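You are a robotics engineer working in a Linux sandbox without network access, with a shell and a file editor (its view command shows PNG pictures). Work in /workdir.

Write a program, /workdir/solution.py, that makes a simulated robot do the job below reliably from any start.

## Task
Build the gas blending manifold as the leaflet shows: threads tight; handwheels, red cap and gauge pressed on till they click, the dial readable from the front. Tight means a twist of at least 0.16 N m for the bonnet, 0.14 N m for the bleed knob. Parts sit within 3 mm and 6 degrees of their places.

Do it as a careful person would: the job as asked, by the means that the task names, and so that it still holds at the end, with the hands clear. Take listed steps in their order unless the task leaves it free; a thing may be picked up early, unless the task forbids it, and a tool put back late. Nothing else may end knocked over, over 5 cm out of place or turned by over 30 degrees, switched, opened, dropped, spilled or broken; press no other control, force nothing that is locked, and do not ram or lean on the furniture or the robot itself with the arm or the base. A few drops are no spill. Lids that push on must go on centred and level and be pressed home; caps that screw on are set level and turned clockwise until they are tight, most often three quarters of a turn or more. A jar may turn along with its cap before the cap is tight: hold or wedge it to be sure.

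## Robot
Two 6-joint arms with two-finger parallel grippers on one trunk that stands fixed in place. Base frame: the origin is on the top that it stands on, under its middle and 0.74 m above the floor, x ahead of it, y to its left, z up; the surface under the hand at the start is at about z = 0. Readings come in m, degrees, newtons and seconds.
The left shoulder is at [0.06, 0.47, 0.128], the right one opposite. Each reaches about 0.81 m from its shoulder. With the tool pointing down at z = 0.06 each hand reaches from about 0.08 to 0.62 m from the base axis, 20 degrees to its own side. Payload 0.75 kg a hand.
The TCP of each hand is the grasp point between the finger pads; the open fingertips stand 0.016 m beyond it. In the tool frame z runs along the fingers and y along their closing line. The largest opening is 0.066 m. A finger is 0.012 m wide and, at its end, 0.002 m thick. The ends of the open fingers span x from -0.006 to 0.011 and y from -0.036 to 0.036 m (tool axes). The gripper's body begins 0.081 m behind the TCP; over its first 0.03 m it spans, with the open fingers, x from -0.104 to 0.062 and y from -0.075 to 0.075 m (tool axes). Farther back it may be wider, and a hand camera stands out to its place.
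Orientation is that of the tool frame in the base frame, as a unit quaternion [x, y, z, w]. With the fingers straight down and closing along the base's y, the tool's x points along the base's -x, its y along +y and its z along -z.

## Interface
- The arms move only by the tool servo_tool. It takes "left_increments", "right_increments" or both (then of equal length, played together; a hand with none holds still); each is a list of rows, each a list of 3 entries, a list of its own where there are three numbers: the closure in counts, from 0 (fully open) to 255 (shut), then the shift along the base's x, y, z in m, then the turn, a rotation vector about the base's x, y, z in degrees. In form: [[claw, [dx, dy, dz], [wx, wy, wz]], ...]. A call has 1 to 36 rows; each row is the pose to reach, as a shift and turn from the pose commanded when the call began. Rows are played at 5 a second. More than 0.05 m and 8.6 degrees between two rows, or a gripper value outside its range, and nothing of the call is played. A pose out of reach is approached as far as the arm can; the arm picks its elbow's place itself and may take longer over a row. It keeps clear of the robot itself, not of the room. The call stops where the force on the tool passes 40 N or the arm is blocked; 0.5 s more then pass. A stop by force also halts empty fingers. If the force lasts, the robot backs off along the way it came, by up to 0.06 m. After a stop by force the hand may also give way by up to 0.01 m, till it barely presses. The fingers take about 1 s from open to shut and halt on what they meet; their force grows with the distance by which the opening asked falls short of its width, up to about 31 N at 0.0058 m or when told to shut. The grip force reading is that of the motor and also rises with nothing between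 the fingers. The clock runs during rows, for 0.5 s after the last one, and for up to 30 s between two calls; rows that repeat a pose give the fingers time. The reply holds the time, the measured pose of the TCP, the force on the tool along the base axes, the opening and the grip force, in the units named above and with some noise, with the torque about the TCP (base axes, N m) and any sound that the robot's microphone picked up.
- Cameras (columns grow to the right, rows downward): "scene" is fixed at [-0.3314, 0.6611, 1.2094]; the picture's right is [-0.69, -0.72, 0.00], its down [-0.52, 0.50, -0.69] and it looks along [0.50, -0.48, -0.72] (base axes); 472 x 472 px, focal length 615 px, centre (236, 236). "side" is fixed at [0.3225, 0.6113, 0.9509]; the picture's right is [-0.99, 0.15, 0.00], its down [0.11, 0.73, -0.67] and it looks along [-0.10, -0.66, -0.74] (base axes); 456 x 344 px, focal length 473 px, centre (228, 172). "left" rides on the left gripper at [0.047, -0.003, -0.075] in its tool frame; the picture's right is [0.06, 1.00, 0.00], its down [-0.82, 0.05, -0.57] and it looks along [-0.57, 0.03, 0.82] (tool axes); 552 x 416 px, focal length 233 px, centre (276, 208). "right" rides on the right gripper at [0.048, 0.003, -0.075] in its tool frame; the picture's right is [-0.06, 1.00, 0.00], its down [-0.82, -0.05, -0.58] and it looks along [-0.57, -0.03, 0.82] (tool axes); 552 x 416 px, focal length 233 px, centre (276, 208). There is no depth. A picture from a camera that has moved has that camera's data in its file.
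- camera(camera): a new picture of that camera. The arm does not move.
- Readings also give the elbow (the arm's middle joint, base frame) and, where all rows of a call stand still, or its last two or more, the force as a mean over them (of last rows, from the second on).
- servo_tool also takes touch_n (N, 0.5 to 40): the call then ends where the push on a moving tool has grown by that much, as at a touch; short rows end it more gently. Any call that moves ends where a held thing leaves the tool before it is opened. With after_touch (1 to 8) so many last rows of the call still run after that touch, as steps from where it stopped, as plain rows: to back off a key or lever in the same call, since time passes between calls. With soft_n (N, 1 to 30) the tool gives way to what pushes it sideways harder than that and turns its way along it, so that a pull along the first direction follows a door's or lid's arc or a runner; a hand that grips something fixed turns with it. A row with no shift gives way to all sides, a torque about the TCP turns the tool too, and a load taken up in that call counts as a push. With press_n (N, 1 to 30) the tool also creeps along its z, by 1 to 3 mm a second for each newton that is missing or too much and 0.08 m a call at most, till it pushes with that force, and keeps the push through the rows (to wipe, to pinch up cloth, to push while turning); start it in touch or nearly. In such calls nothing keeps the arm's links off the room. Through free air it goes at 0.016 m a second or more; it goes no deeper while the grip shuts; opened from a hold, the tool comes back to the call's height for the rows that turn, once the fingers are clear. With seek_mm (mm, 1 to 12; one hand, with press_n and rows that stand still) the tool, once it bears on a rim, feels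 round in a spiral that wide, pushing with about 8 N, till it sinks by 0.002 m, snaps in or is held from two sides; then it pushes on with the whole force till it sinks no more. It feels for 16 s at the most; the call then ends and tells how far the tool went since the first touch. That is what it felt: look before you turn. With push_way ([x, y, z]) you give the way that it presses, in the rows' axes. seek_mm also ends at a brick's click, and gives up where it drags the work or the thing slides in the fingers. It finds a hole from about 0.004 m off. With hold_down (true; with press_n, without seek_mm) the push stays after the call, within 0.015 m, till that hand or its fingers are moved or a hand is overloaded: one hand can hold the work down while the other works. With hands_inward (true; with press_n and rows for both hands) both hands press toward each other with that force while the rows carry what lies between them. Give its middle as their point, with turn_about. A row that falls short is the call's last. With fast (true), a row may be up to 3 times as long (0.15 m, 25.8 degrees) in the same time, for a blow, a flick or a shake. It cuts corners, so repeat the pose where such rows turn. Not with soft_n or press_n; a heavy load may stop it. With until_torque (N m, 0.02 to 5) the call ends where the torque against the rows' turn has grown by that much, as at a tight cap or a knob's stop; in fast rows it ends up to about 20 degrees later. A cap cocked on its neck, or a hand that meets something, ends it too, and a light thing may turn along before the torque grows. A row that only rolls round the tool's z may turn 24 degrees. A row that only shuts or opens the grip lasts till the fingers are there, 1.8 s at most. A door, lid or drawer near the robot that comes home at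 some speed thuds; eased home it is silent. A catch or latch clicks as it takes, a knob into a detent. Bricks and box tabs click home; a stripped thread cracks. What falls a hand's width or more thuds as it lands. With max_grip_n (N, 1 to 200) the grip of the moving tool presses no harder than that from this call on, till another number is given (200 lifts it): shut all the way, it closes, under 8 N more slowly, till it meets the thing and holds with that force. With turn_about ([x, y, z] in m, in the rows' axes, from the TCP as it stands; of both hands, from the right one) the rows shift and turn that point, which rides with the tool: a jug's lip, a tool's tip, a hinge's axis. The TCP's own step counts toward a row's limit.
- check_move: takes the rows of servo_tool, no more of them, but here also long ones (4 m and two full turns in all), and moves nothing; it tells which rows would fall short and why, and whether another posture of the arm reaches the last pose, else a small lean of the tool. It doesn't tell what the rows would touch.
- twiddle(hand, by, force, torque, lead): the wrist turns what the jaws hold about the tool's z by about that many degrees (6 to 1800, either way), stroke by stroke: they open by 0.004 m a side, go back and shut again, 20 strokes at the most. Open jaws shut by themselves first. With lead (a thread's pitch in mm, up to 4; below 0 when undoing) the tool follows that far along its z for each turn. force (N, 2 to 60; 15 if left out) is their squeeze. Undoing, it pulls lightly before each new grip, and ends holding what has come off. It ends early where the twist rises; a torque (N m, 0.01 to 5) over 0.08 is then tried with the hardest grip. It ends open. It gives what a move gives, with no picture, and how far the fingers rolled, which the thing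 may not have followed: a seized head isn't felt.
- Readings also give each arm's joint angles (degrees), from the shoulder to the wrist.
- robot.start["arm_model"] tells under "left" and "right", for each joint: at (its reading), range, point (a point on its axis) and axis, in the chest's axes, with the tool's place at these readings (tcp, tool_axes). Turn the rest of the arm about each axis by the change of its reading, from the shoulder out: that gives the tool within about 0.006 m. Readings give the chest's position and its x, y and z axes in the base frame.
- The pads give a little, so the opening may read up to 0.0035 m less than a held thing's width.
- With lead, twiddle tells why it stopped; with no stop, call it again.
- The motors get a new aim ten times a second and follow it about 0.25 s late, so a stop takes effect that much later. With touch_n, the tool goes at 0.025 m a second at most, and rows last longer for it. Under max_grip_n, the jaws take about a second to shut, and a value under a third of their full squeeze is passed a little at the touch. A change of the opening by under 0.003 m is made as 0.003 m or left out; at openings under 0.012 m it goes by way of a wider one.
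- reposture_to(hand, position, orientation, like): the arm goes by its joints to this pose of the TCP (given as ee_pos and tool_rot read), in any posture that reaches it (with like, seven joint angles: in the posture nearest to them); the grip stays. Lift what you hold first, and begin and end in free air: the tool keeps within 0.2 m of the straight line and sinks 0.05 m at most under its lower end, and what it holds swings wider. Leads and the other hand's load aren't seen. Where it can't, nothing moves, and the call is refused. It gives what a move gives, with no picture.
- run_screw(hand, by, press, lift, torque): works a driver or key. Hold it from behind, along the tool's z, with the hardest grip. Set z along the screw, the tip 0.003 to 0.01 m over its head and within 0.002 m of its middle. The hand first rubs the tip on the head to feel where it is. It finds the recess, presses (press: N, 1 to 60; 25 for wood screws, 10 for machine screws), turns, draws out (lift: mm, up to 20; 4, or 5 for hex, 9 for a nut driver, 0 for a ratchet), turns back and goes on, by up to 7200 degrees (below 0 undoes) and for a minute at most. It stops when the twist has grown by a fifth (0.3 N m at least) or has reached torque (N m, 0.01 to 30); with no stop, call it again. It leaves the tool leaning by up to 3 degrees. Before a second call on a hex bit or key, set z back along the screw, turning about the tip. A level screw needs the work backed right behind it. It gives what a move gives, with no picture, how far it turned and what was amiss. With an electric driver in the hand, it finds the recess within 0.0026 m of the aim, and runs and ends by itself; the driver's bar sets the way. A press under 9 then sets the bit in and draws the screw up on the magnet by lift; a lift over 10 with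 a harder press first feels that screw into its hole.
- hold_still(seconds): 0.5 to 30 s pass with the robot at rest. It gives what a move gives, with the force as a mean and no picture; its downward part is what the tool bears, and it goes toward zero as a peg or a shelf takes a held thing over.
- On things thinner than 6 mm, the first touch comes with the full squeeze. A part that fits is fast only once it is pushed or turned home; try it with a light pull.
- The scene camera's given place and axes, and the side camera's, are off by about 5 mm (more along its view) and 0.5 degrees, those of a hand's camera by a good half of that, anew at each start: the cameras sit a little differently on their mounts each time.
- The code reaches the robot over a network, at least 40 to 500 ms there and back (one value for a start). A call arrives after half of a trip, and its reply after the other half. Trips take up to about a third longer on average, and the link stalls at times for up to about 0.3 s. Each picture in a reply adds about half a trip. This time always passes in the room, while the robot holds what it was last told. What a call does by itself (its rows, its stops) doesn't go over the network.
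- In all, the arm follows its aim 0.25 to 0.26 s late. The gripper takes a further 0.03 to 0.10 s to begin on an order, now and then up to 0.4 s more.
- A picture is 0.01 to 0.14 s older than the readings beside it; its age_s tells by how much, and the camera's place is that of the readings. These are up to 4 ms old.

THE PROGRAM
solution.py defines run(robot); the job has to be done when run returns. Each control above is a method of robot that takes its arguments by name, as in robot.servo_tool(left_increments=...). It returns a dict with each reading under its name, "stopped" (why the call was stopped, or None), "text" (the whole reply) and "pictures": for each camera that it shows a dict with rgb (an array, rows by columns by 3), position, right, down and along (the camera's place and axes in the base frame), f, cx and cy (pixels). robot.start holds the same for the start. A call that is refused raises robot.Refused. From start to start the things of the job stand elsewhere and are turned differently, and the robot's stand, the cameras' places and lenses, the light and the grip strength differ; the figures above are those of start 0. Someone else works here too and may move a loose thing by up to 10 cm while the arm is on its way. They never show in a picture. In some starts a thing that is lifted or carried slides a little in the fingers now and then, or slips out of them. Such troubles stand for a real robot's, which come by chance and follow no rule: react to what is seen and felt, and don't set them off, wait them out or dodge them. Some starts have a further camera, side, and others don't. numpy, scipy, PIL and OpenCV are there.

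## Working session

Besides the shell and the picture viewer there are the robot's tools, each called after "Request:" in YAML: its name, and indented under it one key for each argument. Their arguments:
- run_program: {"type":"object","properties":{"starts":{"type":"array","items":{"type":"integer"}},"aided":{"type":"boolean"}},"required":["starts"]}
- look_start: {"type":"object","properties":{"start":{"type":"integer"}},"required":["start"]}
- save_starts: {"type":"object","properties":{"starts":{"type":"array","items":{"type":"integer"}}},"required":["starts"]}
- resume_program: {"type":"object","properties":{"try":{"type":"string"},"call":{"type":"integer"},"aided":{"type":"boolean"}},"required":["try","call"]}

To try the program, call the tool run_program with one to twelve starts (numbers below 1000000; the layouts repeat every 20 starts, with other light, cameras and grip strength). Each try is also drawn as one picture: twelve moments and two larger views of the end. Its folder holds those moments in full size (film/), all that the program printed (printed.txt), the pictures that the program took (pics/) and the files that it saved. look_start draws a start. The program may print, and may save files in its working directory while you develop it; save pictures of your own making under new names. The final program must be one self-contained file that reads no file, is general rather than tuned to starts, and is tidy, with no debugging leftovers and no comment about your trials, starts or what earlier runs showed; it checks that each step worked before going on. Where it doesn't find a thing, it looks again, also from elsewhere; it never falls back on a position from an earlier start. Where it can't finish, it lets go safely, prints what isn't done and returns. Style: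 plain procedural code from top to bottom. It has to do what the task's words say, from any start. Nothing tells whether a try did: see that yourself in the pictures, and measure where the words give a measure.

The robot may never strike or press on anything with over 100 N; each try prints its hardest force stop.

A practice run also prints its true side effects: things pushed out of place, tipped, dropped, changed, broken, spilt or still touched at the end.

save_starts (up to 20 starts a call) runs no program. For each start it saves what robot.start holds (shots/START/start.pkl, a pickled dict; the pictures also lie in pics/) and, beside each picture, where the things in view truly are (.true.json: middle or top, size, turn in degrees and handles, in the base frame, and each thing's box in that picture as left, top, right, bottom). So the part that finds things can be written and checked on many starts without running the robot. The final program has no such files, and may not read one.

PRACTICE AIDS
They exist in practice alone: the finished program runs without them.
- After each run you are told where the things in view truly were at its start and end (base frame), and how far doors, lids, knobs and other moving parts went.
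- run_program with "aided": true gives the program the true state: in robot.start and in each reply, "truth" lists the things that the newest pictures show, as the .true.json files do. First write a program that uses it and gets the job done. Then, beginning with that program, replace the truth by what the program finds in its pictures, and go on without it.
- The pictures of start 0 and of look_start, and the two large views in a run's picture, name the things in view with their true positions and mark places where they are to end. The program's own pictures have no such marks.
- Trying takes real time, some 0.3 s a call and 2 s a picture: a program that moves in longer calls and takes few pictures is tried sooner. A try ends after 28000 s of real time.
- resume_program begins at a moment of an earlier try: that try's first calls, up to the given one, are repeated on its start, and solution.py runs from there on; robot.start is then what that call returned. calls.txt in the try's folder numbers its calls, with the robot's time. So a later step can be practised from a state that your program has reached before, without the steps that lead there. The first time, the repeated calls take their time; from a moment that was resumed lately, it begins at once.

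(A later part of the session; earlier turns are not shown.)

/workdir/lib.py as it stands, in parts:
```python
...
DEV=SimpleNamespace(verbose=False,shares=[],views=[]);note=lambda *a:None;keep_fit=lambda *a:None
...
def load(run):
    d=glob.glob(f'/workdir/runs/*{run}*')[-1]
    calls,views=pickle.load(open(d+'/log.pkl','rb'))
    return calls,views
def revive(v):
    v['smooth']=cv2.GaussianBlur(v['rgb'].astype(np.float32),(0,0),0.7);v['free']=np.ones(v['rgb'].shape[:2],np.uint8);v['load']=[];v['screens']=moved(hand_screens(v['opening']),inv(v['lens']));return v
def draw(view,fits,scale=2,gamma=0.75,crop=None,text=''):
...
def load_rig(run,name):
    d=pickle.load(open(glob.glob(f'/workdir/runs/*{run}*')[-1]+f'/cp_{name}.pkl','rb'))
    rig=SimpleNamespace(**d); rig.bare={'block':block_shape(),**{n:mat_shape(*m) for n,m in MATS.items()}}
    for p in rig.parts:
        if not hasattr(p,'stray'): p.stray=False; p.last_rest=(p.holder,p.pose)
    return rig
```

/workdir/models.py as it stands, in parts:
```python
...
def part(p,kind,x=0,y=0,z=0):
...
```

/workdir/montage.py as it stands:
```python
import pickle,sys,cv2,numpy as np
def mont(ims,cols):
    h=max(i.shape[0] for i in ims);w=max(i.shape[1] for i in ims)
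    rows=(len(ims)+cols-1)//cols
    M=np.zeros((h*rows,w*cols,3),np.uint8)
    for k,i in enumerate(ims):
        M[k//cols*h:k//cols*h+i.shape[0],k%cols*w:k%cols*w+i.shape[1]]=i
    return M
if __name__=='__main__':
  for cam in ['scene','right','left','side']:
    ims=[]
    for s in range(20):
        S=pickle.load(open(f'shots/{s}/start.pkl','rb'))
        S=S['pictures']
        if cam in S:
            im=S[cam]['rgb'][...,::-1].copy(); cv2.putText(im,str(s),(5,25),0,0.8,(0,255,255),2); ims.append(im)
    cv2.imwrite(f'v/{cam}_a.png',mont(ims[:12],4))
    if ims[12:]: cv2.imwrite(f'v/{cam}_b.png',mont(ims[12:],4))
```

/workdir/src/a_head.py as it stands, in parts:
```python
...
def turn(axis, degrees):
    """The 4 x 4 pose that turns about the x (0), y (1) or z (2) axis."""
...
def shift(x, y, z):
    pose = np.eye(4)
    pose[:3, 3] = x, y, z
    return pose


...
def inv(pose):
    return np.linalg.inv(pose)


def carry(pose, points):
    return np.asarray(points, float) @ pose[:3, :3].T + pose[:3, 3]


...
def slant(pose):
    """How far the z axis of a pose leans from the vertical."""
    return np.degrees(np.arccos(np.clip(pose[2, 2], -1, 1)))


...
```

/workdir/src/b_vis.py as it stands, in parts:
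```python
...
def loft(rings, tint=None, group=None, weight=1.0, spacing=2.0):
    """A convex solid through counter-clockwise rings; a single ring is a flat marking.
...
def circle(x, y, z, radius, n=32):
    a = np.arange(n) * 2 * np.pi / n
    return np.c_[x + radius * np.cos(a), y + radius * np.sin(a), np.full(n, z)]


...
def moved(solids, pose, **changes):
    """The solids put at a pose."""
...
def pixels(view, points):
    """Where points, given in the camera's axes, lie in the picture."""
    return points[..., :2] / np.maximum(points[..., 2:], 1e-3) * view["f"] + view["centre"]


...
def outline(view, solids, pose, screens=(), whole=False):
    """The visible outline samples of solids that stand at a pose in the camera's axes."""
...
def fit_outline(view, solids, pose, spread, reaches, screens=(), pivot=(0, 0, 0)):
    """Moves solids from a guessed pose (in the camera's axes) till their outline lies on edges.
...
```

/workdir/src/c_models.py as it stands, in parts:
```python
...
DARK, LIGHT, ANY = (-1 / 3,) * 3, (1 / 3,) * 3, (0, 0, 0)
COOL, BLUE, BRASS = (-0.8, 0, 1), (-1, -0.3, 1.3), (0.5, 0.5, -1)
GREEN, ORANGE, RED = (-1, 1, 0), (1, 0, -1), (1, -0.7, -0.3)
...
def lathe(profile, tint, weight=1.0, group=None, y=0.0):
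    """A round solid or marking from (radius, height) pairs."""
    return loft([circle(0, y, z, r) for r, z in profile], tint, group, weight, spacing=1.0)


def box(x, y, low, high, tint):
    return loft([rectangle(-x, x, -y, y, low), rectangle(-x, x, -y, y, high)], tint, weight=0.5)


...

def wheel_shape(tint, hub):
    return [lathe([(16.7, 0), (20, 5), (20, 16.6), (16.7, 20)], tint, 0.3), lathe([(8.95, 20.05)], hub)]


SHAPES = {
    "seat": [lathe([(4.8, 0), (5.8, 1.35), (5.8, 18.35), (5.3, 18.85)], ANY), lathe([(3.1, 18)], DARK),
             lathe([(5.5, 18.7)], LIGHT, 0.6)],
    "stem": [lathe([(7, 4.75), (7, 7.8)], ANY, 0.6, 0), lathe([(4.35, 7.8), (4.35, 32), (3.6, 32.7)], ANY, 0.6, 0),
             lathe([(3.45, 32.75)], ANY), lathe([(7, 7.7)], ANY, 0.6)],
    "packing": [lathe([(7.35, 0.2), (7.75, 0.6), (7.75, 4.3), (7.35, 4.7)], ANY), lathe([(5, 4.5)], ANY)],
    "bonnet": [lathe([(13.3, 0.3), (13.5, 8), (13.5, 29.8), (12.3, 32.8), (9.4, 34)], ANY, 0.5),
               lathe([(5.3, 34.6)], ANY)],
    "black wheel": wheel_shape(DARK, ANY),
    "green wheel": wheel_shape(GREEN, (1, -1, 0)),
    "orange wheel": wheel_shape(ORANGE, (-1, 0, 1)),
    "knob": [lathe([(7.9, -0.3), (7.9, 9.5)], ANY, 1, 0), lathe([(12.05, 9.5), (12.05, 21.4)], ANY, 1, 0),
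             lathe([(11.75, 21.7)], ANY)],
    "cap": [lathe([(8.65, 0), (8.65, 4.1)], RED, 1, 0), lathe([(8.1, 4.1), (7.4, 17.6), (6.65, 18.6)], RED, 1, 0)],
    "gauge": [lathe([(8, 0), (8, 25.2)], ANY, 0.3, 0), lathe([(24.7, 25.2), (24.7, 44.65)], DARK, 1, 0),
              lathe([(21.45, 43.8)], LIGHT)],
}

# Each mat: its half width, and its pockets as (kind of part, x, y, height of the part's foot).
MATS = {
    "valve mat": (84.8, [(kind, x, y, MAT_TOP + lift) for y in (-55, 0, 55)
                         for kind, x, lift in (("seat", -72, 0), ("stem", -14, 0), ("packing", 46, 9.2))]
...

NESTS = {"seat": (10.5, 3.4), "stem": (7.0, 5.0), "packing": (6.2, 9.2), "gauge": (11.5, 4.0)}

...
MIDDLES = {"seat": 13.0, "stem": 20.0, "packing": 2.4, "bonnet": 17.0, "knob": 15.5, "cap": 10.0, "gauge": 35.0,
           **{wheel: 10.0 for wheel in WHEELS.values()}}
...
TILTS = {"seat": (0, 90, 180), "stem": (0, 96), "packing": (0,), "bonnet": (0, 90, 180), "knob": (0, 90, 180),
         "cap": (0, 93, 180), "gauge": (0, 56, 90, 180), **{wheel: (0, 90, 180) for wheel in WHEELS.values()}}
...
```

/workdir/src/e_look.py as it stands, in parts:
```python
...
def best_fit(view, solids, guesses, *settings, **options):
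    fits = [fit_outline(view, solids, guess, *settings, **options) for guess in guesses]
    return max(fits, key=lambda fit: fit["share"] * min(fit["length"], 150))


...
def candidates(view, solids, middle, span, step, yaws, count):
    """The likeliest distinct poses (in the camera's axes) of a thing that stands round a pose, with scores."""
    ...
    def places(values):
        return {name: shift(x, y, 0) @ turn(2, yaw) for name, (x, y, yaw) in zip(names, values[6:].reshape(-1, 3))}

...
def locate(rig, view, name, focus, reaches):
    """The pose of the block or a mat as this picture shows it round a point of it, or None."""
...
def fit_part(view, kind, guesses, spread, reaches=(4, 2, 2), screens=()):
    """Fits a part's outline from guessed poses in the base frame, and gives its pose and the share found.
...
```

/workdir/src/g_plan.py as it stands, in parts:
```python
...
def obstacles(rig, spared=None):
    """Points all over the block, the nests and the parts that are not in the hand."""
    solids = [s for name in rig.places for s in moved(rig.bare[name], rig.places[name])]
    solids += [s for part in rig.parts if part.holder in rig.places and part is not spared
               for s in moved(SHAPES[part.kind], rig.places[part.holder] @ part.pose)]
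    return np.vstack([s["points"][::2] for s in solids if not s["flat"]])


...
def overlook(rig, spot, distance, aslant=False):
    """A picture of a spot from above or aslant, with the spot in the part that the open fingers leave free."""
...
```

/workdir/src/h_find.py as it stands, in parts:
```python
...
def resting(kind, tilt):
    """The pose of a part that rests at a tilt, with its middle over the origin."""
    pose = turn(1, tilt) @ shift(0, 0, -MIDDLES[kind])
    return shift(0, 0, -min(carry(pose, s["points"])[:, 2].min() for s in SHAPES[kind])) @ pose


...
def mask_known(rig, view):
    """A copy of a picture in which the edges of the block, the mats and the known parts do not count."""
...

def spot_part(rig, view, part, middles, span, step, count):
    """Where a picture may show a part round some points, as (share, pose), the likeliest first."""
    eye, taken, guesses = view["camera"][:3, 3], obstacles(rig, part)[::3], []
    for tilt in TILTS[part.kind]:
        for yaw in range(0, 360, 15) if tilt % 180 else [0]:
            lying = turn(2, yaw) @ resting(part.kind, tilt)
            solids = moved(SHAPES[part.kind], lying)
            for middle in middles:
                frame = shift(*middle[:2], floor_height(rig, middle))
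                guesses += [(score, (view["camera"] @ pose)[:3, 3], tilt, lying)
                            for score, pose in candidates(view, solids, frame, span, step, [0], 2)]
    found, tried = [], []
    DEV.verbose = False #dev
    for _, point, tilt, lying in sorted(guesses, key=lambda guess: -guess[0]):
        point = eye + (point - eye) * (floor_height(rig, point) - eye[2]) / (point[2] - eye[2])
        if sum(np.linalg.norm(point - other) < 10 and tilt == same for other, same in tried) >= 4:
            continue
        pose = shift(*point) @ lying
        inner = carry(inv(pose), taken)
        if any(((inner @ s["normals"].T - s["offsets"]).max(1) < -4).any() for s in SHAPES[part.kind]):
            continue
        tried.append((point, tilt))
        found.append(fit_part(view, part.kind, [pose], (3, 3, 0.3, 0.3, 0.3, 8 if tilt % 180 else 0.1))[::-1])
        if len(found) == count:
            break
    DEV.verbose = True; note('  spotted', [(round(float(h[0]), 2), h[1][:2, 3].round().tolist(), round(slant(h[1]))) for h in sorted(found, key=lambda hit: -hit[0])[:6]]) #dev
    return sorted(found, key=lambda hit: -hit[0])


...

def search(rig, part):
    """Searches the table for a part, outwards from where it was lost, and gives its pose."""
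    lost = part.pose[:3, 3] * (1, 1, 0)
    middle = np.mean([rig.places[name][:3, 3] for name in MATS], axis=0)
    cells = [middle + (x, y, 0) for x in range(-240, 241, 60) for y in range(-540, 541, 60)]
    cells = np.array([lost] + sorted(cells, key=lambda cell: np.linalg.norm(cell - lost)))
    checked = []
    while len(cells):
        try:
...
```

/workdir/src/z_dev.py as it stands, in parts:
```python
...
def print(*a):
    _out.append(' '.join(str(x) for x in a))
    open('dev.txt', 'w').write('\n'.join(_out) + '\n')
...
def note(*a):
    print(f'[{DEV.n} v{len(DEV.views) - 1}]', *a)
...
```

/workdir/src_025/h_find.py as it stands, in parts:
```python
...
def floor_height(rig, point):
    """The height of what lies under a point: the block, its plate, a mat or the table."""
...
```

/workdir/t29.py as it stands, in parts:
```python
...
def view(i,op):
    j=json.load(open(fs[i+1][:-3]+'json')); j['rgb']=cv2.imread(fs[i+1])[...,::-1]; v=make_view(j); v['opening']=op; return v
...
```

View /workdir/v/a.png

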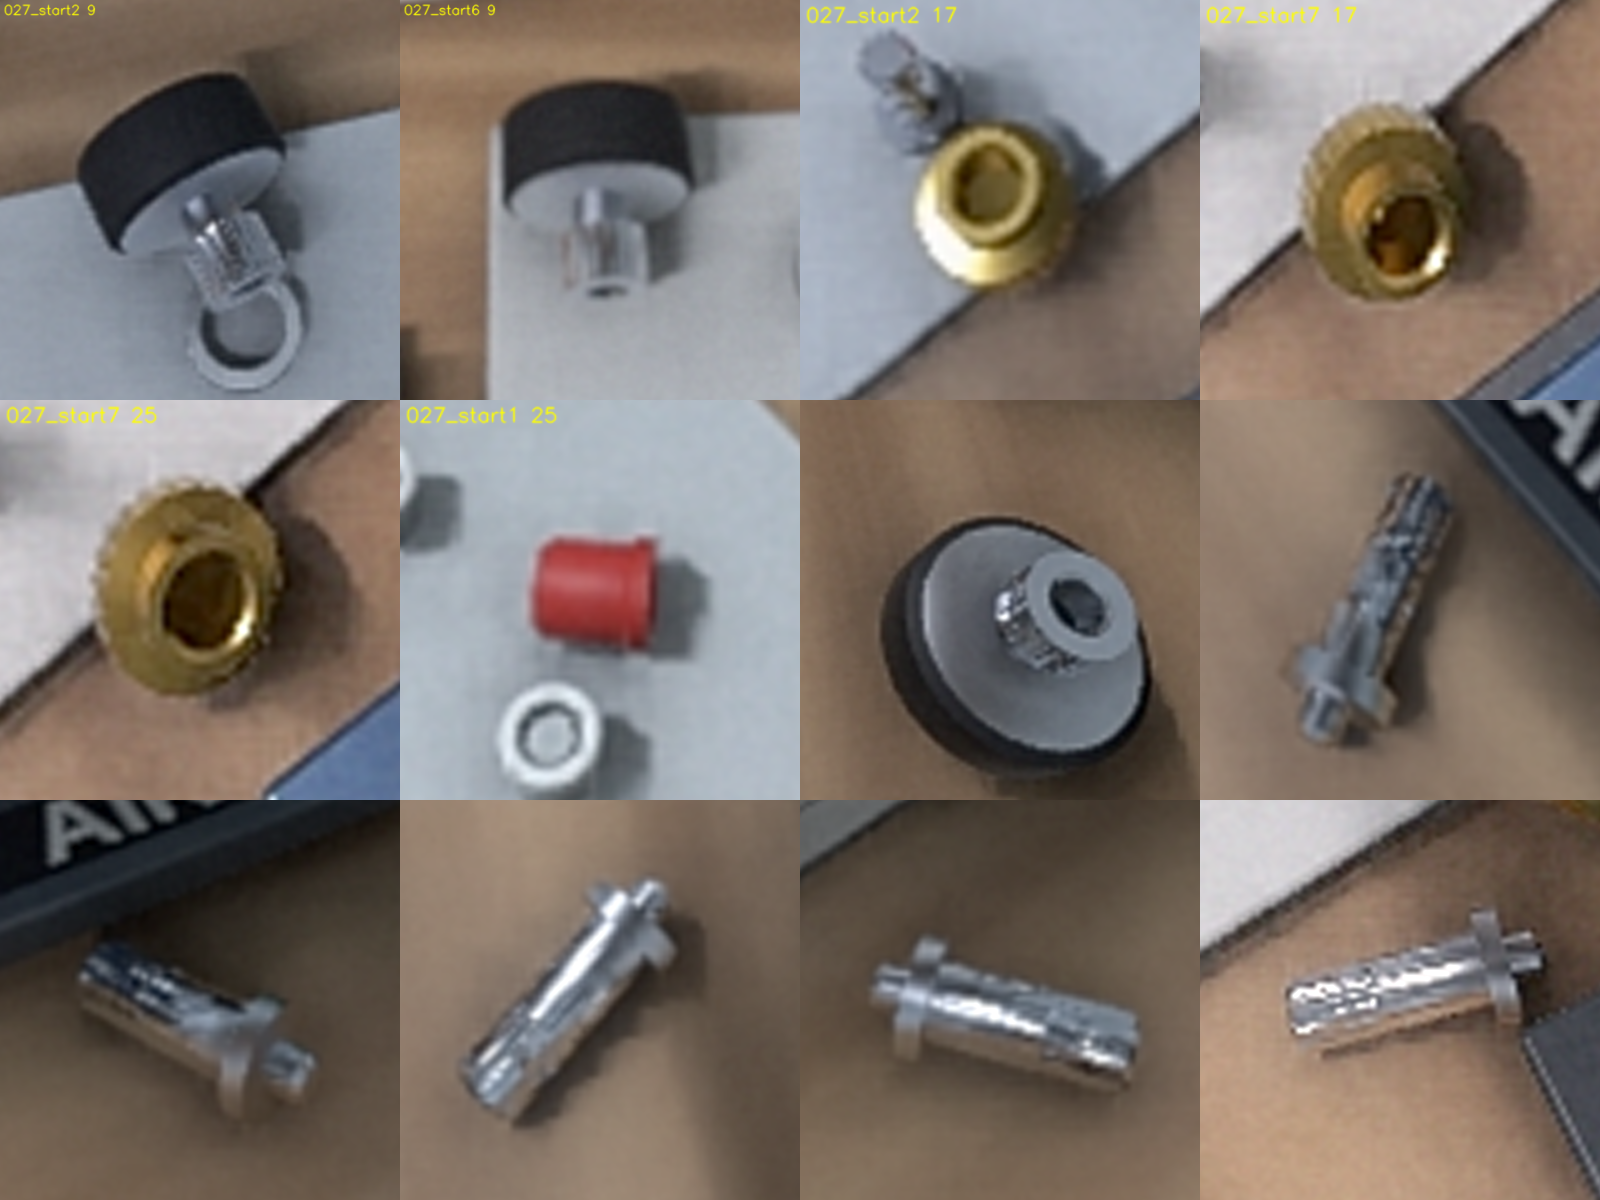

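```bash
cd /workdir && python - <<'EOF'
p='src/c_models.py'; s=open(p).read()
s=s.replace('''def box(x, y, low, high, tint):''','''def underside(radius, height, tint):
    """A round marking that faces down."""
    return loft([circle(0, 0, height, radius)[::-1]], tint, spacing=1.0)


def box(x, y, low, high, tint):''')
open(p,'w').write(s)
EOF
cat > t42.py <<'EOF'
from lib import *
def gauge(p):
    rc,lc,rb,zb,rbore,zc=p
    return [lathe([(rc,0),(rc,lc)],ANY,0.5,0), lathe([(3.5,lc),(3.5,zb)],None,0.3,0), lathe([(24.7,zc),(24.7,44.65)],DARK,1,0), lathe([(21.45,43.8)],LIGHT), underside(rb,zb,LIGHT), underside(rbore,0,DARK)]
cases=[]
for run,i,c,tilts in ('027_start2',9,(1372-1104,272),(70,80,90)),('027_start6',9,(828-552,680-416),(80,90)),('025_start17',130,None,(180,)):
    calls,views=load(run); v=revive(views[i]); h,w=v['rgb'].shape[:2]
    if c is None: pt=np.array([499,-536,0.])
    else:
        d=v['camera'][:3,:3]@np.r_[(np.array([w-1-c[0],h-1-c[1]])-v['centre'])/v['f'],1]; e=v['camera'][:3,3]; pt=e+d*(30-e[2])/d[2]; pt[2]=8
    SHAPES['gauge']=gauge((9.5,16,22.5,25,4.7,25.2)); gs=[]
    for t in tilts:
        for yaw in range(0,360,15) if t<180 else [0]:
            ly=turn(2,yaw)@resting('gauge',t)
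            gs+=[(sc,v['camera']@p@ly) for sc,p in candidates(v,moved(SHAPES['gauge'],ly),shift(*pt),24,2,[0],1)]
    gs.sort(key=lambda g:-g[0])
    f=best_fit(v,moved(SHAPES['gauge'],shift(0,0,-35)),[inv(v['camera'])@g[1]@shift(0,0,35) for g in gs[:6]],(4,4,4,8,8,0.1),(5,3,2,2))
    pose=f['pose']@shift(0,0,-35); print(run,f['share'],slant(v['camera']@pose),carry(v['camera']@pose,(0,0,35))); cases.append([v,pose])
p=np.array([9.5,16,22.5,25,4.7,25.2])
def score(p,keep=False):
    tot=0;fs=[]
    for c in cases:
        f=fit_outline(c[0],gauge(p),c[1],(1,1,1,2,2,.1),(2,2),pivot=(0,0,30)); tot+=f['share']; fs.append(f)
        if keep:c[1]=f['pose']
    return tot/len(cases),fs
for it in range(3):
    for k in range(6):
        best=max([(score(p+d*np.eye(6)[k])[0],d) for d in (-1.5,-1,-.5,-.2,0,.2,.5,1,1.5)]); p[k]+=best[1]
    sc,fs=score(p,True); print(p,sc,[f['share'] for f in fs],[slant(c[0]['camera']@c[1]) for c in cases])
cv2.imwrite('v/a.png',mont([draw(c[0],[f],5,0.8,crop=(*pixels(c[0],carry(c[1],(0,0,25))),45)) for c,f in zip(cases,fs)],3))
EOF
python t42.py
```

```text
027_start2 0.6276717660028505 93.2253126982477 [ 427.3  -525.05   31.64]
027_start6 0.5924610215041152 84.77255808706298 [ 406.2  -462.48   31.96]
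025_start17 0.8302582376469531 178.23378321549006 [ 502.72 -543.08   10.81]
[10.5 17.5 22.  23.5  4.9 24.7] 0.8285533419650845 [np.float64(0.8324104914219799), np.float64(0.7471449226721175), np.float64(0.9061046118011562)] [np.float64(90.7933266060722), np.float64(89.61336017422957), np.float64(178.34031671413598)]
[10.7 17.  22.  23.5  5.1 24.2] 0.8272346857351217 [np.float64(0.8284468645115601), np.float64(0.769208984246346), np.float64(0.8840482084474589)] [np.float64(90.38193550771447), np.float64(90.52515343896165), np.float64(178.2905190453624)]
[10.5 16.5 22.  23.5  5.1 24.2] 0.8289720991519985 [np.float64(0.8323616298159315), np.float64(0.7708226327852301), np.float64(0.8837320348548339)] [np.float64(90.36684777474959), np.float64(90.7256272555671), np.float64(178.34935851425217)]
```

View /workdir/v/a.png

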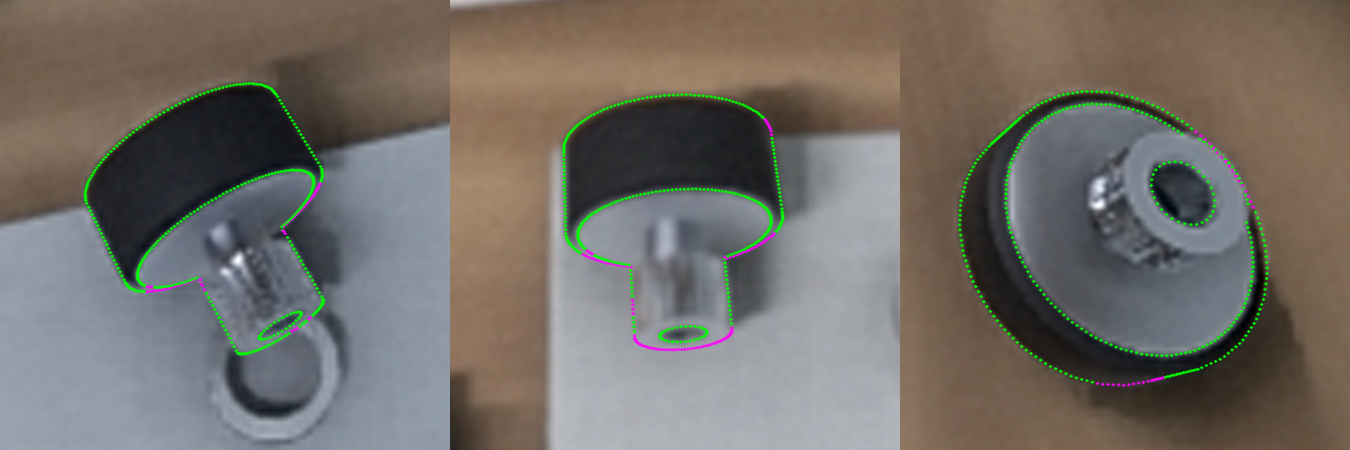

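```bash
cd /workdir && python - <<'EOF'
p='src/c_models.py'; s=open(p).read()
a=s.index('def wheel_shape'); b=s.index('# Each mat:')
s=s[:a]+'''def wheel_shape(tint, hub):
    return [lathe([(16.7, 0), (20, 5), (20, 16.6), (16.7, 20)], tint, 0.3), lathe([(8.95, 20.05)], hub),
            underside(4.5, -0.05, ANY)]


SHAPES = {
    "seat": [lathe([(4.8, 0), (5.8, 1.35), (5.8, 18.35), (5.3, 18.85)], ANY), lathe([(3.1, 18)], DARK),
             lathe([(5.5, 18.7)], LIGHT, 0.6), underside(4.8, 0.2, COOL)],
    "stem": [lathe([(7, 4.75), (7, 7.8)], ANY, 0.6, 0), lathe([(4.35, 7.8), (4.35, 32), (3.6, 32.7)], ANY, 0.6, 0),
             lathe([(2.7, 0), (2.7, 4.75)], ANY, 0.6, 0), lathe([(3.45, 32.75)], ANY), lathe([(7, 7.7)], ANY, 0.6)],
    "packing": [lathe([(7.35, 0.2), (7.75, 0.6), (7.75, 4.3), (7.35, 4.7)], ANY), lathe([(5, 4.5)], ANY)],
    "bonnet": [lathe([(13.3, 0.3), (13.5, 8), (13.5, 29.8), (12.3, 32.8), (9.4, 34)], ANY, 0.5),
               lathe([(5.3, 34.6)], ANY), underside(10.2, 0.3, ANY)],
    "black wheel": wheel_shape(DARK, ANY),
    "green wheel": wheel_shape(GREEN, (1, -1, 0)),
    "orange wheel": wheel_shape(ORANGE, (-1, 0, 1)),
    "knob": [lathe([(7.9, -0.3), (7.9, 9.5)], ANY, 1, 0), lathe([(12.05, 9.5), (12.05, 21.4)], ANY, 1, 0),
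             lathe([(11.75, 21.7)], ANY), underside(5.2, -0.3, DARK), underside(7.7, -0.3, ANY)],
    "cap": [lathe([(8.65, 0), (8.65, 4.1)], RED, 1, 0), lathe([(8.1, 4.1), (7.4, 17.6), (6.65, 18.6)], RED, 1, 0),
            underside(4.8, 0, DARK)],
    "gauge": [lathe([(10.5, 0), (10.5, 16.5)], ANY, 0.3, 0), lathe([(24.7, 25), (24.7, 44.65)], DARK, 1, 0),
              lathe([(21.45, 43.8)], LIGHT), underside(22, 23.5, LIGHT), underside(5, 0, DARK)],
}

'''+s[b:]
open(p,'w').write(s)
EOF
cat > t43.py <<'EOF'
from lib import *
res={}
for s in 0,1,5,7:
    calls,views=load(f'027_start{s}'); v=revive(views[9]); rig=load_rig(f'026_start17','survey')
    e=pickle.load(open(f'runs/027_start{s}/drops.pkl','rb'))[0]; rig.places=e['places']
    rig.parts=[p for p in rig.parts if p.kind!='gauge']
    pl=locate(rig,v,'manifold mat',(66,0,8),(6,3,2))
    for r in np.arange(10,16,.5):
        for h in (2,3,4,5,6):
            f=fit_outline(v,[lathe([(r,0),(r,h)],ANY)],inv(v['camera'])@pl@shift(66,0,8),(.5,.5,.1,.1,.1,.1),(2,2))
            res.setdefault((r,h),[]).append(f['share'])
print(sorted([(round(np.mean(v),2),k) for k,v in res.items()])[::-1][:8])
EOF
python t43.py
```

```text
[(np.float64(0.75), (np.float64(11.5), 6)), (np.float64(0.75), (np.float64(10.0), 6)), (np.float64(0.74), (np.float64(11.5), 5)), (np.float64(0.72), (np.float64(12.0), 4)), (np.float64(0.72), (np.float64(12.0), 3)), (np.float64(0.71), (np.float64(12.5), 2)), (np.float64(0.71), (np.float64(11.5), 4)), (np.float64(0.71), (np.float64(11.0), 6))]
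```

```bash
cd /workdir && cat >> t43.py <<'EOF'
ims=[]
for s in 0,1,7:
    calls,views=load(f'027_start{s}'); v=revive(views[9])
    rig.places=pickle.load(open(f'runs/027_start{s}/drops.pkl','rb'))[0]['places']
    pl=locate(rig,v,'manifold mat',(66,0,8),(6,3,2)); P=inv(v['camera'])@pl@shift(66,0,8)
    ims.append(draw(v,[outline(v,[lathe([(11.5,0),(11.5,4)],ANY)],P)],8,0.8,crop=(*pixels(v,P[:3,3]),25)))
cv2.imwrite('v/a.png',mont(ims,3))
EOF
python t43.py
```

```text
[(np.float64(0.75), (np.float64(11.5), 6)), (np.float64(0.75), (np.float64(10.0), 6)), (np.float64(0.74), (np.float64(11.5), 5)), (np.float64(0.72), (np.float64(12.0), 4)), (np.float64(0.72), (np.float64(12.0), 3)), (np.float64(0.71), (np.float64(12.5), 2)), (np.float64(0.71), (np.float64(11.5), 4)), (np.float64(0.71), (np.float64(11.0), 6))]
```

View /workdir/v/a.png

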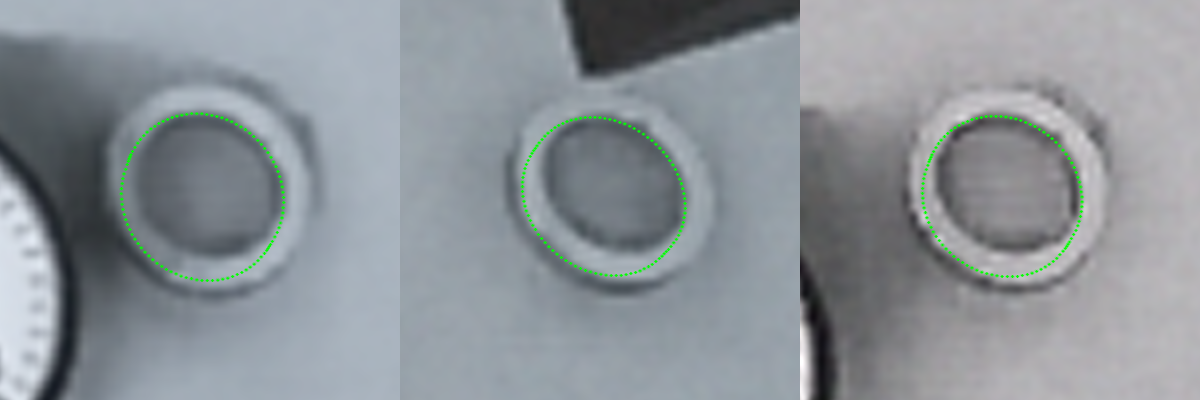

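```bash
cd /workdir && sed -i 's/"gauge": (11.5, 4.0)}/"gauge": (15.0, 5.5)}/' src/c_models.py && python - <<'EOF'
p='src/h_find.py'; s=open(p).read()
a=s.index('def spot_part'); b=s.index('def search')
s=s[:a]+'''def spot_part(rig, view, part, middles, span, step, count, propped=False):
    """Where a picture may show a part round some points, as (share, pose), the likeliest first.

    The part is taken to rest on level ground, or else to be propped up at any tilt.
    """
    eye, taken, guesses = view["camera"][:3, 3], obstacles(rig, part)[::3], []
    for tilt in range(10, 180, 20) if propped else TILTS[part.kind]:
        for yaw in np.linspace(0, 360, round(23 * np.sin(np.radians(tilt))) + 1, endpoint=False):
            lying = turn(2, yaw) @ resting(part.kind, tilt)
            solids = moved(SHAPES[part.kind], lying)
            for middle in middles:
                frame = shift(*middle[:2], floor_height(rig, middle))
                guesses += [(score, (view["camera"] @ pose)[:3, 3], tilt, lying)
                            for score, pose in candidates(view, solids, frame, span, step, [0], 2)]
    found, tried = [], []
    DEV.verbose = False #dev
    for _, point, tilt, lying in sorted(guesses, key=lambda guess: -guess[0]):
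        point = eye + (point - eye) * (floor_height(rig, point) - eye[2]) / (point[2] - eye[2])
        if sum(np.linalg.norm(point - other) < 10 and tilt == same for other, same in tried) >= 4:
            continue
        pose = shift(*point) @ lying
        inner = carry(inv(pose), taken)
        if not propped and any(((inner @ s["normals"].T - s["offsets"]).max(1) < -6).any() for s in SHAPES[part.kind]):
            continue
        tried.append((point, tilt))
        spread = (5, 5, 6, 8, 8, 8) if propped else (3, 3, 0.3, 0.3, 0.3, 8 if tilt % 180 else 0.1)
        found.append(fit_part(view, part.kind, [pose], spread, (6, 4, 2, 2) if propped else (4, 2, 2))[::-1])
        if len(found) == count:
            break
    DEV.verbose = True; note('  spotted', [(round(float(h[0]), 2), carry(h[1], (0, 0, MIDDLES[part.kind])).round().tolist(), round(slant(h[1]))) for h in sorted(found, key=lambda hit: -hit[0])[:5]]) #dev
    return sorted(found, key=lambda hit: -hit[0])


def examine(rig, part, point):
    """The pose of a part near a point on which close pictures from two sides agree, or None."""
    views, poses = [], []
    for aslant in False, True:
        views.append(mask_known(rig, overlook(rig, point, 160, aslant)))
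        hits = [(share, 0.05 * propped, pose) for propped in (False, True)
                for share, pose in spot_part(rig, views[-1], part, [point], 15, 1.5, 16, propped)[:6]]
        share, _, pose = max(hits, key=lambda hit: hit[0] - hit[1])
        if not poses and share < 0.45:
            return None
        point = point if poses else carry(pose, (0, 0, MIDDLES[part.kind]))
        poses += [hit[1:] for hit in hits]
    DEV.verbose = False #dev
    shares = [np.mean([fit_part(view, part.kind, [pose], (2, 2, 0.5, 1, 1, 3), (5, 3, 2))[1] for view in views]) - doubt
              for doubt, pose in poses]
    DEV.verbose = True; note('  agreed', [(round(float(s), 2), 'P' * bool(p[0]), round(slant(p[1])), round(np.degrees(np.arctan2(p[1][1, 2], p[1][0, 2]))), round(carry(p[1], (0, 0, MIDDLES[part.kind]))[2])) for s, p in sorted(zip(shares, poses), key=lambda h: -h[0])[:7]]) #dev
    return poses[np.argmax(shares)][1] if max(shares) > 0.5 else None


'''+s[b:]
open(p,'w').write(s)
EOF
cat > t44.py <<'EOF'
from lib import *
import lib,time
from multiprocessing import Pool
def job(a):
    s,k=a
    calls,views=load(f'027_start{s}'); e=pickle.load(open(f'runs/027_start{s}/drops.pkl','rb'))[k]
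    t=e['truth']; c=np.array(t['centre'])*1000
    if len(e['views'])<3: return None
    rig=load_rig('026_start17','survey'); rig.parts=e['parts']; rig.places=e['places']; part=rig.parts[e['index']]
    if any(o.holder in rig.places and o.kind==part.kind and np.linalg.norm((rig.places[o.holder]@o.pose)[:2,3]-c[:2])<20 for o in rig.parts): return None
    out=[]; lib.note=lambda *x: out.append(' '.join(map(str,x))) if x[0].startswith('  ag') else None
    it=iter(e['views'][1:]); lib.overlook=lambda *x: revive(views[next(it)])
    t0=time.time(); far=spot_part(rig,mask_known(rig,revive(views[e['views'][0]])),part,[c+(x,y,0) for x in(-50,10,70) for y in (-45,15,75)],30,3.0,40)
    rank=[(i,round(float(sh),2)) for i,(sh,p) in enumerate(far) if np.linalg.norm(carry(p,(0,0,MIDDLES[part.kind]))[:2]-c[:2])<18][:1]
    t1=time.time(); pose=examine(rig,part,c)
    ims=[]
    for i in e['views'][1:]:
        v=revive(views[i]); fs=[]
        if pose is not None: fs=[fit_outline(v,SHAPES[part.kind],inv(v['camera'])@pose,(2,2,2,.1,.1,.1),(4,2))]
        ims.append(draw(v,fs,2,0.8,crop=(*pixels(v,carry(inv(v['camera']),c)),55),text=f"{s} {k} {e['kind']} {t['tilt']}"))
    return f"{s} {k} {e['kind']} true tilt {t['tilt']} z {c[2]:.0f} far {rank} {t1-t0:.0f}s {time.time()-t1:.0f}s {out[0] if out else None}",ims
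jobs=[(s,k) for s in (0,1,2,5,6,7) for k,e in enumerate(pickle.load(open(f'runs/027_start{s}/drops.pkl','rb'))) if len(sys.argv)<2 or e['kind'].split()[-1] in sys.argv[1:]]
with Pool(6) as p: res=[r for r in p.map(job,jobs) if r]
for r in res: print(r[0][:230])
cv2.imwrite('v/a.png',mont([im for r in res for im in r[1]],8))
EOF
nproc; time OMP_NUM_THREADS=1 python t44.py
```

```text
2
0 0 gauge true tilt 0 z 30 far [(0, 0.87)] 23s 28s   agreed [(0.78, '', 0, -117, 43), (0.77, '', 0, 171, 43), (0.73, 'P', 1, -131, 44), (0.73, 'P', 1, -128, 44), (0.73, 'P', 1, -136, 44), (0.72, 'P', 1, -169, 43), (0.72, 'P', 1, -
0 1 knob true tilt 0 z 19 far [(0, 0.84)] 11s 19s   agreed [(0.76, '', 0, 76, 24), (0.76, '', 0, -176, 24), (0.76, '', 0, -176, 24), (0.72, 'P', 2, 86, 23), (0.71, 'P', 1, 176, 23), (0.71, 'P', 1, 177, 23), (0.71, 'P', 2, 107, 23)
0 2 cap true tilt 0 z 17 far [(0, 0.92)] 10s 17s   agreed [(0.86, '', 0, -148, 18), (0.86, '', 0, -87, 18), (0.86, '', 0, -157, 18), (0.84, 'P', 3, -144, 19), (0.83, 'P', 3, -168, 18), (0.82, 'P', 4, -139, 20), (0.82, 'P', 1, -142
0 3 green wheel true tilt 0 z 38 far [] 13s 19s   agreed [(0.24, 'P', 6, 123, 34), (0.24, 'P', 8, -151, 34), (0.23, 'P', 7, -111, 34), (0.23, 'P', 8, 153, 34), (0.21, 'P', 25, 129, 34), (0.17, 'P', 25, -84, 32), (0.17, '', 90, -92
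0 4 bonnet true tilt 0 z 25 far [(0, 0.76)] 14s 20s   agreed [(0.68, '', 0, -139, 25), (0.68, '', 0, -128, 25), (0.64, 'P', 1, -150, 25), (0.63, 'P', 2, -133, 24), (0.57, 'P', 4, 129, 24), (0.56, 'P', 6, -170, 24), (0.56, 'P', 7, 
0 5 packing true tilt 0 z 14 far [(0, 0.39)] 1s 11s   agreed [(0.54, '', 0, 158, 13), (0.54, '', 0, -35, 13), (0.51, 'P', 9, -175, 10), (0.47, 'P', 21, -173, 10), (0.45, 'P', 150, -178, 13), (0.43, 'P', 53, -152, 13), (0.42, 'P', 
0 6 stem true tilt 96 z 6 far [(0, 0.57)] 12s 19s   agreed [(0.61, '', 96, 26, 6), (0.56, 'P', 96, 26, 6), (0.47, 'P', 132, 32, 11), (0.46, '', 96, 17, 6), (0.44, '', 96, 29, 6), (0.43, '', 96, 19, 6), (0.42, 'P', 128, 26, 12)]
0 7 seat true tilt 0 z 9 far [(0, 0.72)] 9s 17s   agreed [(0.52, '', 0, 110, 13), (0.47, '', 0, 109, 13), (0.45, '', 180, 112, 6), (0.45, 'P', 6, 112, 12), (0.45, 'P', 6, 176, 12), (0.43, 'P', 45, -169, 10), (0.41, 'P', 31, 156, 1
0 8 bonnet true tilt 0 z 25 far [(0, 0.85)] 13s 17s   agreed [(0.72, '', 0, 148, 25), (0.72, '', 0, -132, 25), (0.66, 'P', 1, -141, 25), (0.66, 'P', 1, -161, 25), (0.66, 'P', 0, -142, 25), (0.63, 'P', 4, -173, 23), (0.62, 'P', 4, 
0 9 stem true tilt 96 z 6 far [(16, 0.43)] 11s 19s   agreed [(0.67, '', 96, -149, 6), (0.67, '', 96, -148, 6), (0.6, 'P', 93, -151, 7), (0.49, '', 96, -149, 6), (0.48, '', 96, 20, 6), (0.48, 'P', 88, 27, 7), (0.47, 'P', 105, -142,
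0 10 seat true tilt 90 z 14 far [(1, 0.41)] 11s 9s None
1 0 green wheel true tilt 33 z 35 far [(1, 0.35)] 11s 17s   agreed [(0.31, 'P', 34, 94, 36), (0.3, 'P', 34, 96, 36), (0.3, 'P', 32, 94, 34), (0.3, 'P', 32, 96, 34), (0.29, 'P', 31, 91, 34), (0.22, '', 90, -89, 28), (0.2, '', 90, -
1 1 bonnet true tilt 0 z 25 far [(0, 0.78)] 13s 22s   agreed [(0.75, '', 0, -164, 25), (0.75, '', 0, -111, 25), (0.7, 'P', 1, -120, 24), (0.7, 'P', 1, -110, 25), (0.7, 'P', 0, 179, 25), (0.7, 'P', 0, 137, 25), (0.7, 'P', 1, 127, 2
1 2 packing true tilt 0 z 20 far [] 1s 13s   agreed [(0.43, 'P', 75, 67, 16), (0.42, '', 0, -19, 10), (0.4, 'P', 88, 42, 15), (0.4, 'P', 152, -89, 14), (0.39, 'P', 110, -109, 15), (0.38, 'P', 52, 38, 15), (0.37, 'P', 127, -157, 16
1 3 stem true tilt 0 z 24 far [] 12s 10s None
1 4 seat true tilt 0 z 17 far [] 11s 7s None
1 5 bonnet true tilt 0 z 25 far [] 13s 23s   agreed [(0.74, '', 0, -116, 25), (0.74, '', 0, 138, 25), (0.69, 'P', 0, -124, 25), (0.69, 'P', 0, -141, 25), (0.68, 'P', 1, 121, 25), (0.63, 'P', 3, -176, 24), (0.63, 'P', 3, 133, 25)]
1 6 stem true tilt 0 z 24 far [] 9s 7s None
1 7 seat true tilt 0 z 17 far [] 9s 6s None
2 0 green wheel true tilt 90 z 20 far [(0, 0.56)] 10s 23s   agreed [(0.36, 'P', 96, -81, 23), (0.36, 'P', 96, -82, 23), (0.35, 'P', 96, -84, 23), (0.34, '', 90, -84, 20), (0.34, 'P', 91, -83, 22), (0.34, 'P', 90, -84, 22), (0.34, 
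2 1 bonnet true tilt 0 z 25 far [(0, 0.83)] 14s 19s   agreed [(0.68, '', 0, -139, 25), (0.67, '', 0, -138, 25), (0.62, 'P', 0, 117, 25), (0.6, 'P', 3, -153, 24), (0.59, 'P', 3, 117, 24), (0.51, 'P', 7, 142, 21), (0.5, 'P', 9, 109,
2 2 packing true tilt 0 z 14 far [(2, 0.34)] 1s 12s   agreed [(0.49, 'P', 130, 35, 12), (0.47, 'P', 166, 60, 10), (0.46, 'P', 150, 87, 8), (0.45, 'P', 166, 158, 9), (0.44, 'P', 148, 27, 9), (0.42, 'P', 168, 3, 9), (0.41, '', 0, 16
2 3 stem true tilt 96 z 6 far [(0, 0.59)] 9s 17s   agreed [(0.58, '', 96, 163, 6), (0.58, '', 96, 163, 6), (0.47, 'P', 110, 159, 4), (0.47, '', 96, -18, 6), (0.45, 'P', 82, 161, 4), (0.44, '', 96, -12, 6), (0.43, 'P', 130, 152, 9)
2 4 seat true tilt 111 z 17 far [(18, 0.36)] 11s 8s None
2 5 black wheel true tilt 90 z 20 far [(0, 0.93)] 11s 22s   agreed [(0.79, '', 90, -179, 20), (0.79, '', 90, -180, 20), (0.78, '', 90, 180, 20), (0.78, '', 90, -178, 20), (0.78, '', 90, 177, 20), (0.77, 'P', 91, -179, 22), (0.76, 
2 6 bonnet true tilt 0 z 25 far [(0, 0.81)] 14s 20s   agreed [(0.69, '', 0, 108, 25), (0.69, '', 0, -125, 25), (0.64, 'P', 1, 76, 25), (0.64, 'P', 1, -141, 24), (0.58, 'P', 4, 89, 24), (0.5, 'P', 6, -73, 25), (0.49, 'P', 7, -75, 2
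2 7 stem true tilt 0 z 63 far [(15, 0.39)] 10s 17s   agreed [(0.6, '', 0, -79, 67), (0.6, '', 0, 159, 67), (0.41, 'P', 7, 151, 67), (0.38, 'P', 85, -27, 54), (0.37, '', 96, -27, 53), (0.35, 'P', 73, -24, 59), (0.34, 'P', 11, -19, 
2 8 seat true tilt 90 z 6 far [(0, 0.59)] 11s 16s   agreed [(0.75, 'P', 94, -175, 6), (0.75, 'P', 94, -175, 6), (0.73, '', 90, -174, 6), (0.73, '', 90, -173, 6), (0.54, 'P', 86, 5, 7), (0.53, 'P', 94, -175, 7), (0.53, 'P', 94, -17
5 0 knob true tilt 130 z 24 far [(0, 0.42)] 13s 22s   agreed [(0.66, 'P', 129, 153, 22), (0.64, 'P', 129, 157, 22), (0.63, 'P', 129, 157, 21), (0.6, 'P', 127, 151, 21), (0.43, 'P', 50, -26, 26), (0.39, 'P', 113, 163, 19), (0.39, '
5 1 green wheel true tilt 15 z 15 far [(0, 0.69)] 11s 18s   agreed [(0.46, 'P', 14, 102, 13), (0.46, 'P', 13, 90, 14), (0.45, 'P', 13, 86, 14), (0.45, 'P', 11, 120, 12), (0.45, 'P', 11, 78, 14), (0.45, 'P', 19, 101, 15), (0.45, 'P
5 2 bonnet true tilt 0 z 28 far [(0, 0.51)] 10s 20s   agreed [(0.59, '', 0, 3, 28), (0.58, '', 0, -146, 28), (0.56, 'P', 0, -131, 27), (0.55, 'P', 2, 154, 26), (0.53, 'P', 1, -5, 27), (0.51, 'P', 1, 28, 28), (0.48, 'P', 5, 140, 29
5 3 stem true tilt 90 z 17 far [(31, 0.27)] 12s 18s   agreed [(0.38, '', 96, 140, 14), (0.37, '', 96, 133, 14), (0.37, '', 96, 133, 14), (0.36, 'P', 92, 140, 15), (0.33, 'P', 48, 155, 24), (0.33, '', 96, 178, 14), (0.32, 'P', 45, 
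5 4 seat true tilt 0 z 20 far [(0, 0.85)] 7s 16s   agreed [(0.5, '', 0, -143, 24), (0.5, '', 0, -168, 24), (0.48, 'P', 7, -141, 22), (0.47, 'P', 10, -136, 25), (0.46, 'P', 3, -177, 27), (0.46, '', 90, 141, 17), (0.45, 'P', 3, -156
5 5 black wheel true tilt 2 z 39 far [] 13s 10s None
5 6 stem true tilt 96 z 14 far [(0, 0.68)] 11s 15s   agreed [(0.59, '', 96, -32, 14), (0.54, 'P', 94, -33, 10), (0.54, '', 96, -31, 14), (0.51, 'P', 111, -29, 12), (0.46, 'P', 91, -32, 15), (0.45, '', 96, -31, 14), (0.42, '', 96, 
5 7 seat true tilt 90 z 6 far [(0, 0.58)] 8s 12s   agreed [(0.7, 'P', 95, -98, 4), (0.68, 'P', 96, -98, 5), (0.6, '', 90, -94, 6), (0.6, 'P', 95, 99, 4), (0.59, 'P', 95, 99, 5), (0.59, 'P', 91, -101, 1), (0.57, '', 90, 92, 6)]
6 0 green wheel true tilt 0 z 38 far [] 10s 8s None
6 1 bonnet true tilt 91 z 14 far [(0, 0.55)] 11s 22s   agreed [(0.6, '', 90, 139, 13), (0.6, '', 90, 138, 14), (0.59, '', 90, 144, 13), (0.52, 'P', 91, 139, 11), (0.52, 'P', 95, 139, 10), (0.51, 'P', 89, 140, 11), (0.47, '', 90, -
6 5 bonnet true tilt 91 z 14 far [(5, 0.41)] 12s 16s   agreed [(0.6, '', 90, 138, 13), (0.6, '', 90, 139, 13), (0.6, '', 90, 138, 14), (0.55, 'P', 91, 138, 11), (0.51, 'P', 95, 139, 10), (0.49, 'P', 89, 140, 11), (0.46, '', 90, -4
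7 0 green wheel true tilt 90 z 20 far [(0, 0.47)] 11s 12s   agreed [(0.39, 'P', 90, 90, 22), (0.39, 'P', 90, 91, 22), (0.37, '', 90, 90, 20), (0.37, '', 90, 88, 20), (0.37, 'P', 97, -86, 22), (0.36, 'P', 98, -89, 22), (0.34, '', 9
7 1 bonnet true tilt 91 z 22 far [(0, 0.51)] 11s 13s   agreed [(0.62, '', 90, 84, 21), (0.62, '', 90, 83, 22), (0.57, 'P', 90, 83, 22), (0.57, 'P', 90, 84, 21), (0.43, '', 90, -96, 21), (0.41, '', 90, 84, 22), (0.39, 'P', 90, -96,
7 2 packing true tilt 0 z 11 far [(0, 0.57)] 1s 5s   agreed [(0.88, '', 0, 166, 10), (0.88, '', 0, 174, 10), (0.83, 'P', 2, -20, 10), (0.83, 'P', 4, 152, 9), (0.83, 'P', 3, 103, 10), (0.83, 'P', 1, -86, 10), (0.83, 'P', 1, 27, 11)
7 3 stem true tilt 96 z 6 far [(0, 0.55)] 4s 7s   agreed [(0.62, '', 96, 161, 6), (0.59, 'P', 96, 161, 3), (0.52, '', 96, -14, 6), (0.51, '', 96, -17, 6), (0.51, '', 96, 166, 6), (0.5, 'P', 84, 159, 3), (0.49, 'P', 111, 158, 3)]
7 4 seat true tilt 90 z 6 far [(0, 0.53)] 9s 9s   agreed [(0.66, 'P', 106, -93, 3), (0.62, '', 90, 88, 6), (0.61, '', 90, 73, 6), (0.55, 'P', 89, 88, -2), (0.55, 'P', 75, 90, 6), (0.55, '', 90, 88, 6), (0.52, '', 90, 103, 6)]
7 5 black wheel true tilt 0 z 18 far [(0, 0.82)] 6s 9s   agreed [(0.71, '', 0, -105, 18), (0.71, '', 0, 66, 18), (0.68, 'P', 2, -70, 19), (0.68, 'P', 2, -80, 20), (0.68, 'P', 2, -88, 20), (0.67, 'P', 1, -95, 19), (0.67, 'P', 2, -1
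7 6 bonnet true tilt 91 z 22 far [(20, 0.42)] 4s 7s   agreed [(0.75, '', 90, 86, 22), (0.75, '', 90, 85, 21), (0.75, '', 90, 85, 21), (0.7, 'P', 90, 85, 22), (0.7, 'P', 90, 85, 21), (0.49, '', 90, -97, 21), (0.49, 'P', 106, 85, 22
7 7 stem true tilt 96 z 14 far [(2, 0.47)] 7s 12s   agreed [(0.61, '', 96, 117, 14), (0.49, 'P', 87, 121, 16), (0.46, '', 96, -64, 14), (0.45, '', 96, -57, 14), (0.44, '', 96, -57, 14), (0.43, '', 96, -49, 14), (0.43, 'P', 91, -59
7 8 seat true tilt 90 z 6 far [(0, 0.65)] 4s 7s   agreed [(0.71, '', 90, 137, 6), (0.71, '', 90, 137, 6), (0.69, '', 90, -44, 6), (0.68, '', 90, -33, 6), (0.67, '', 90, 147, 6), (0.67, 'P', 90, 137, 7), (0.67, 'P', 90, 137, 7)]
real	3m38.644s
user	7m4.380s
sys	0m2.152s
```

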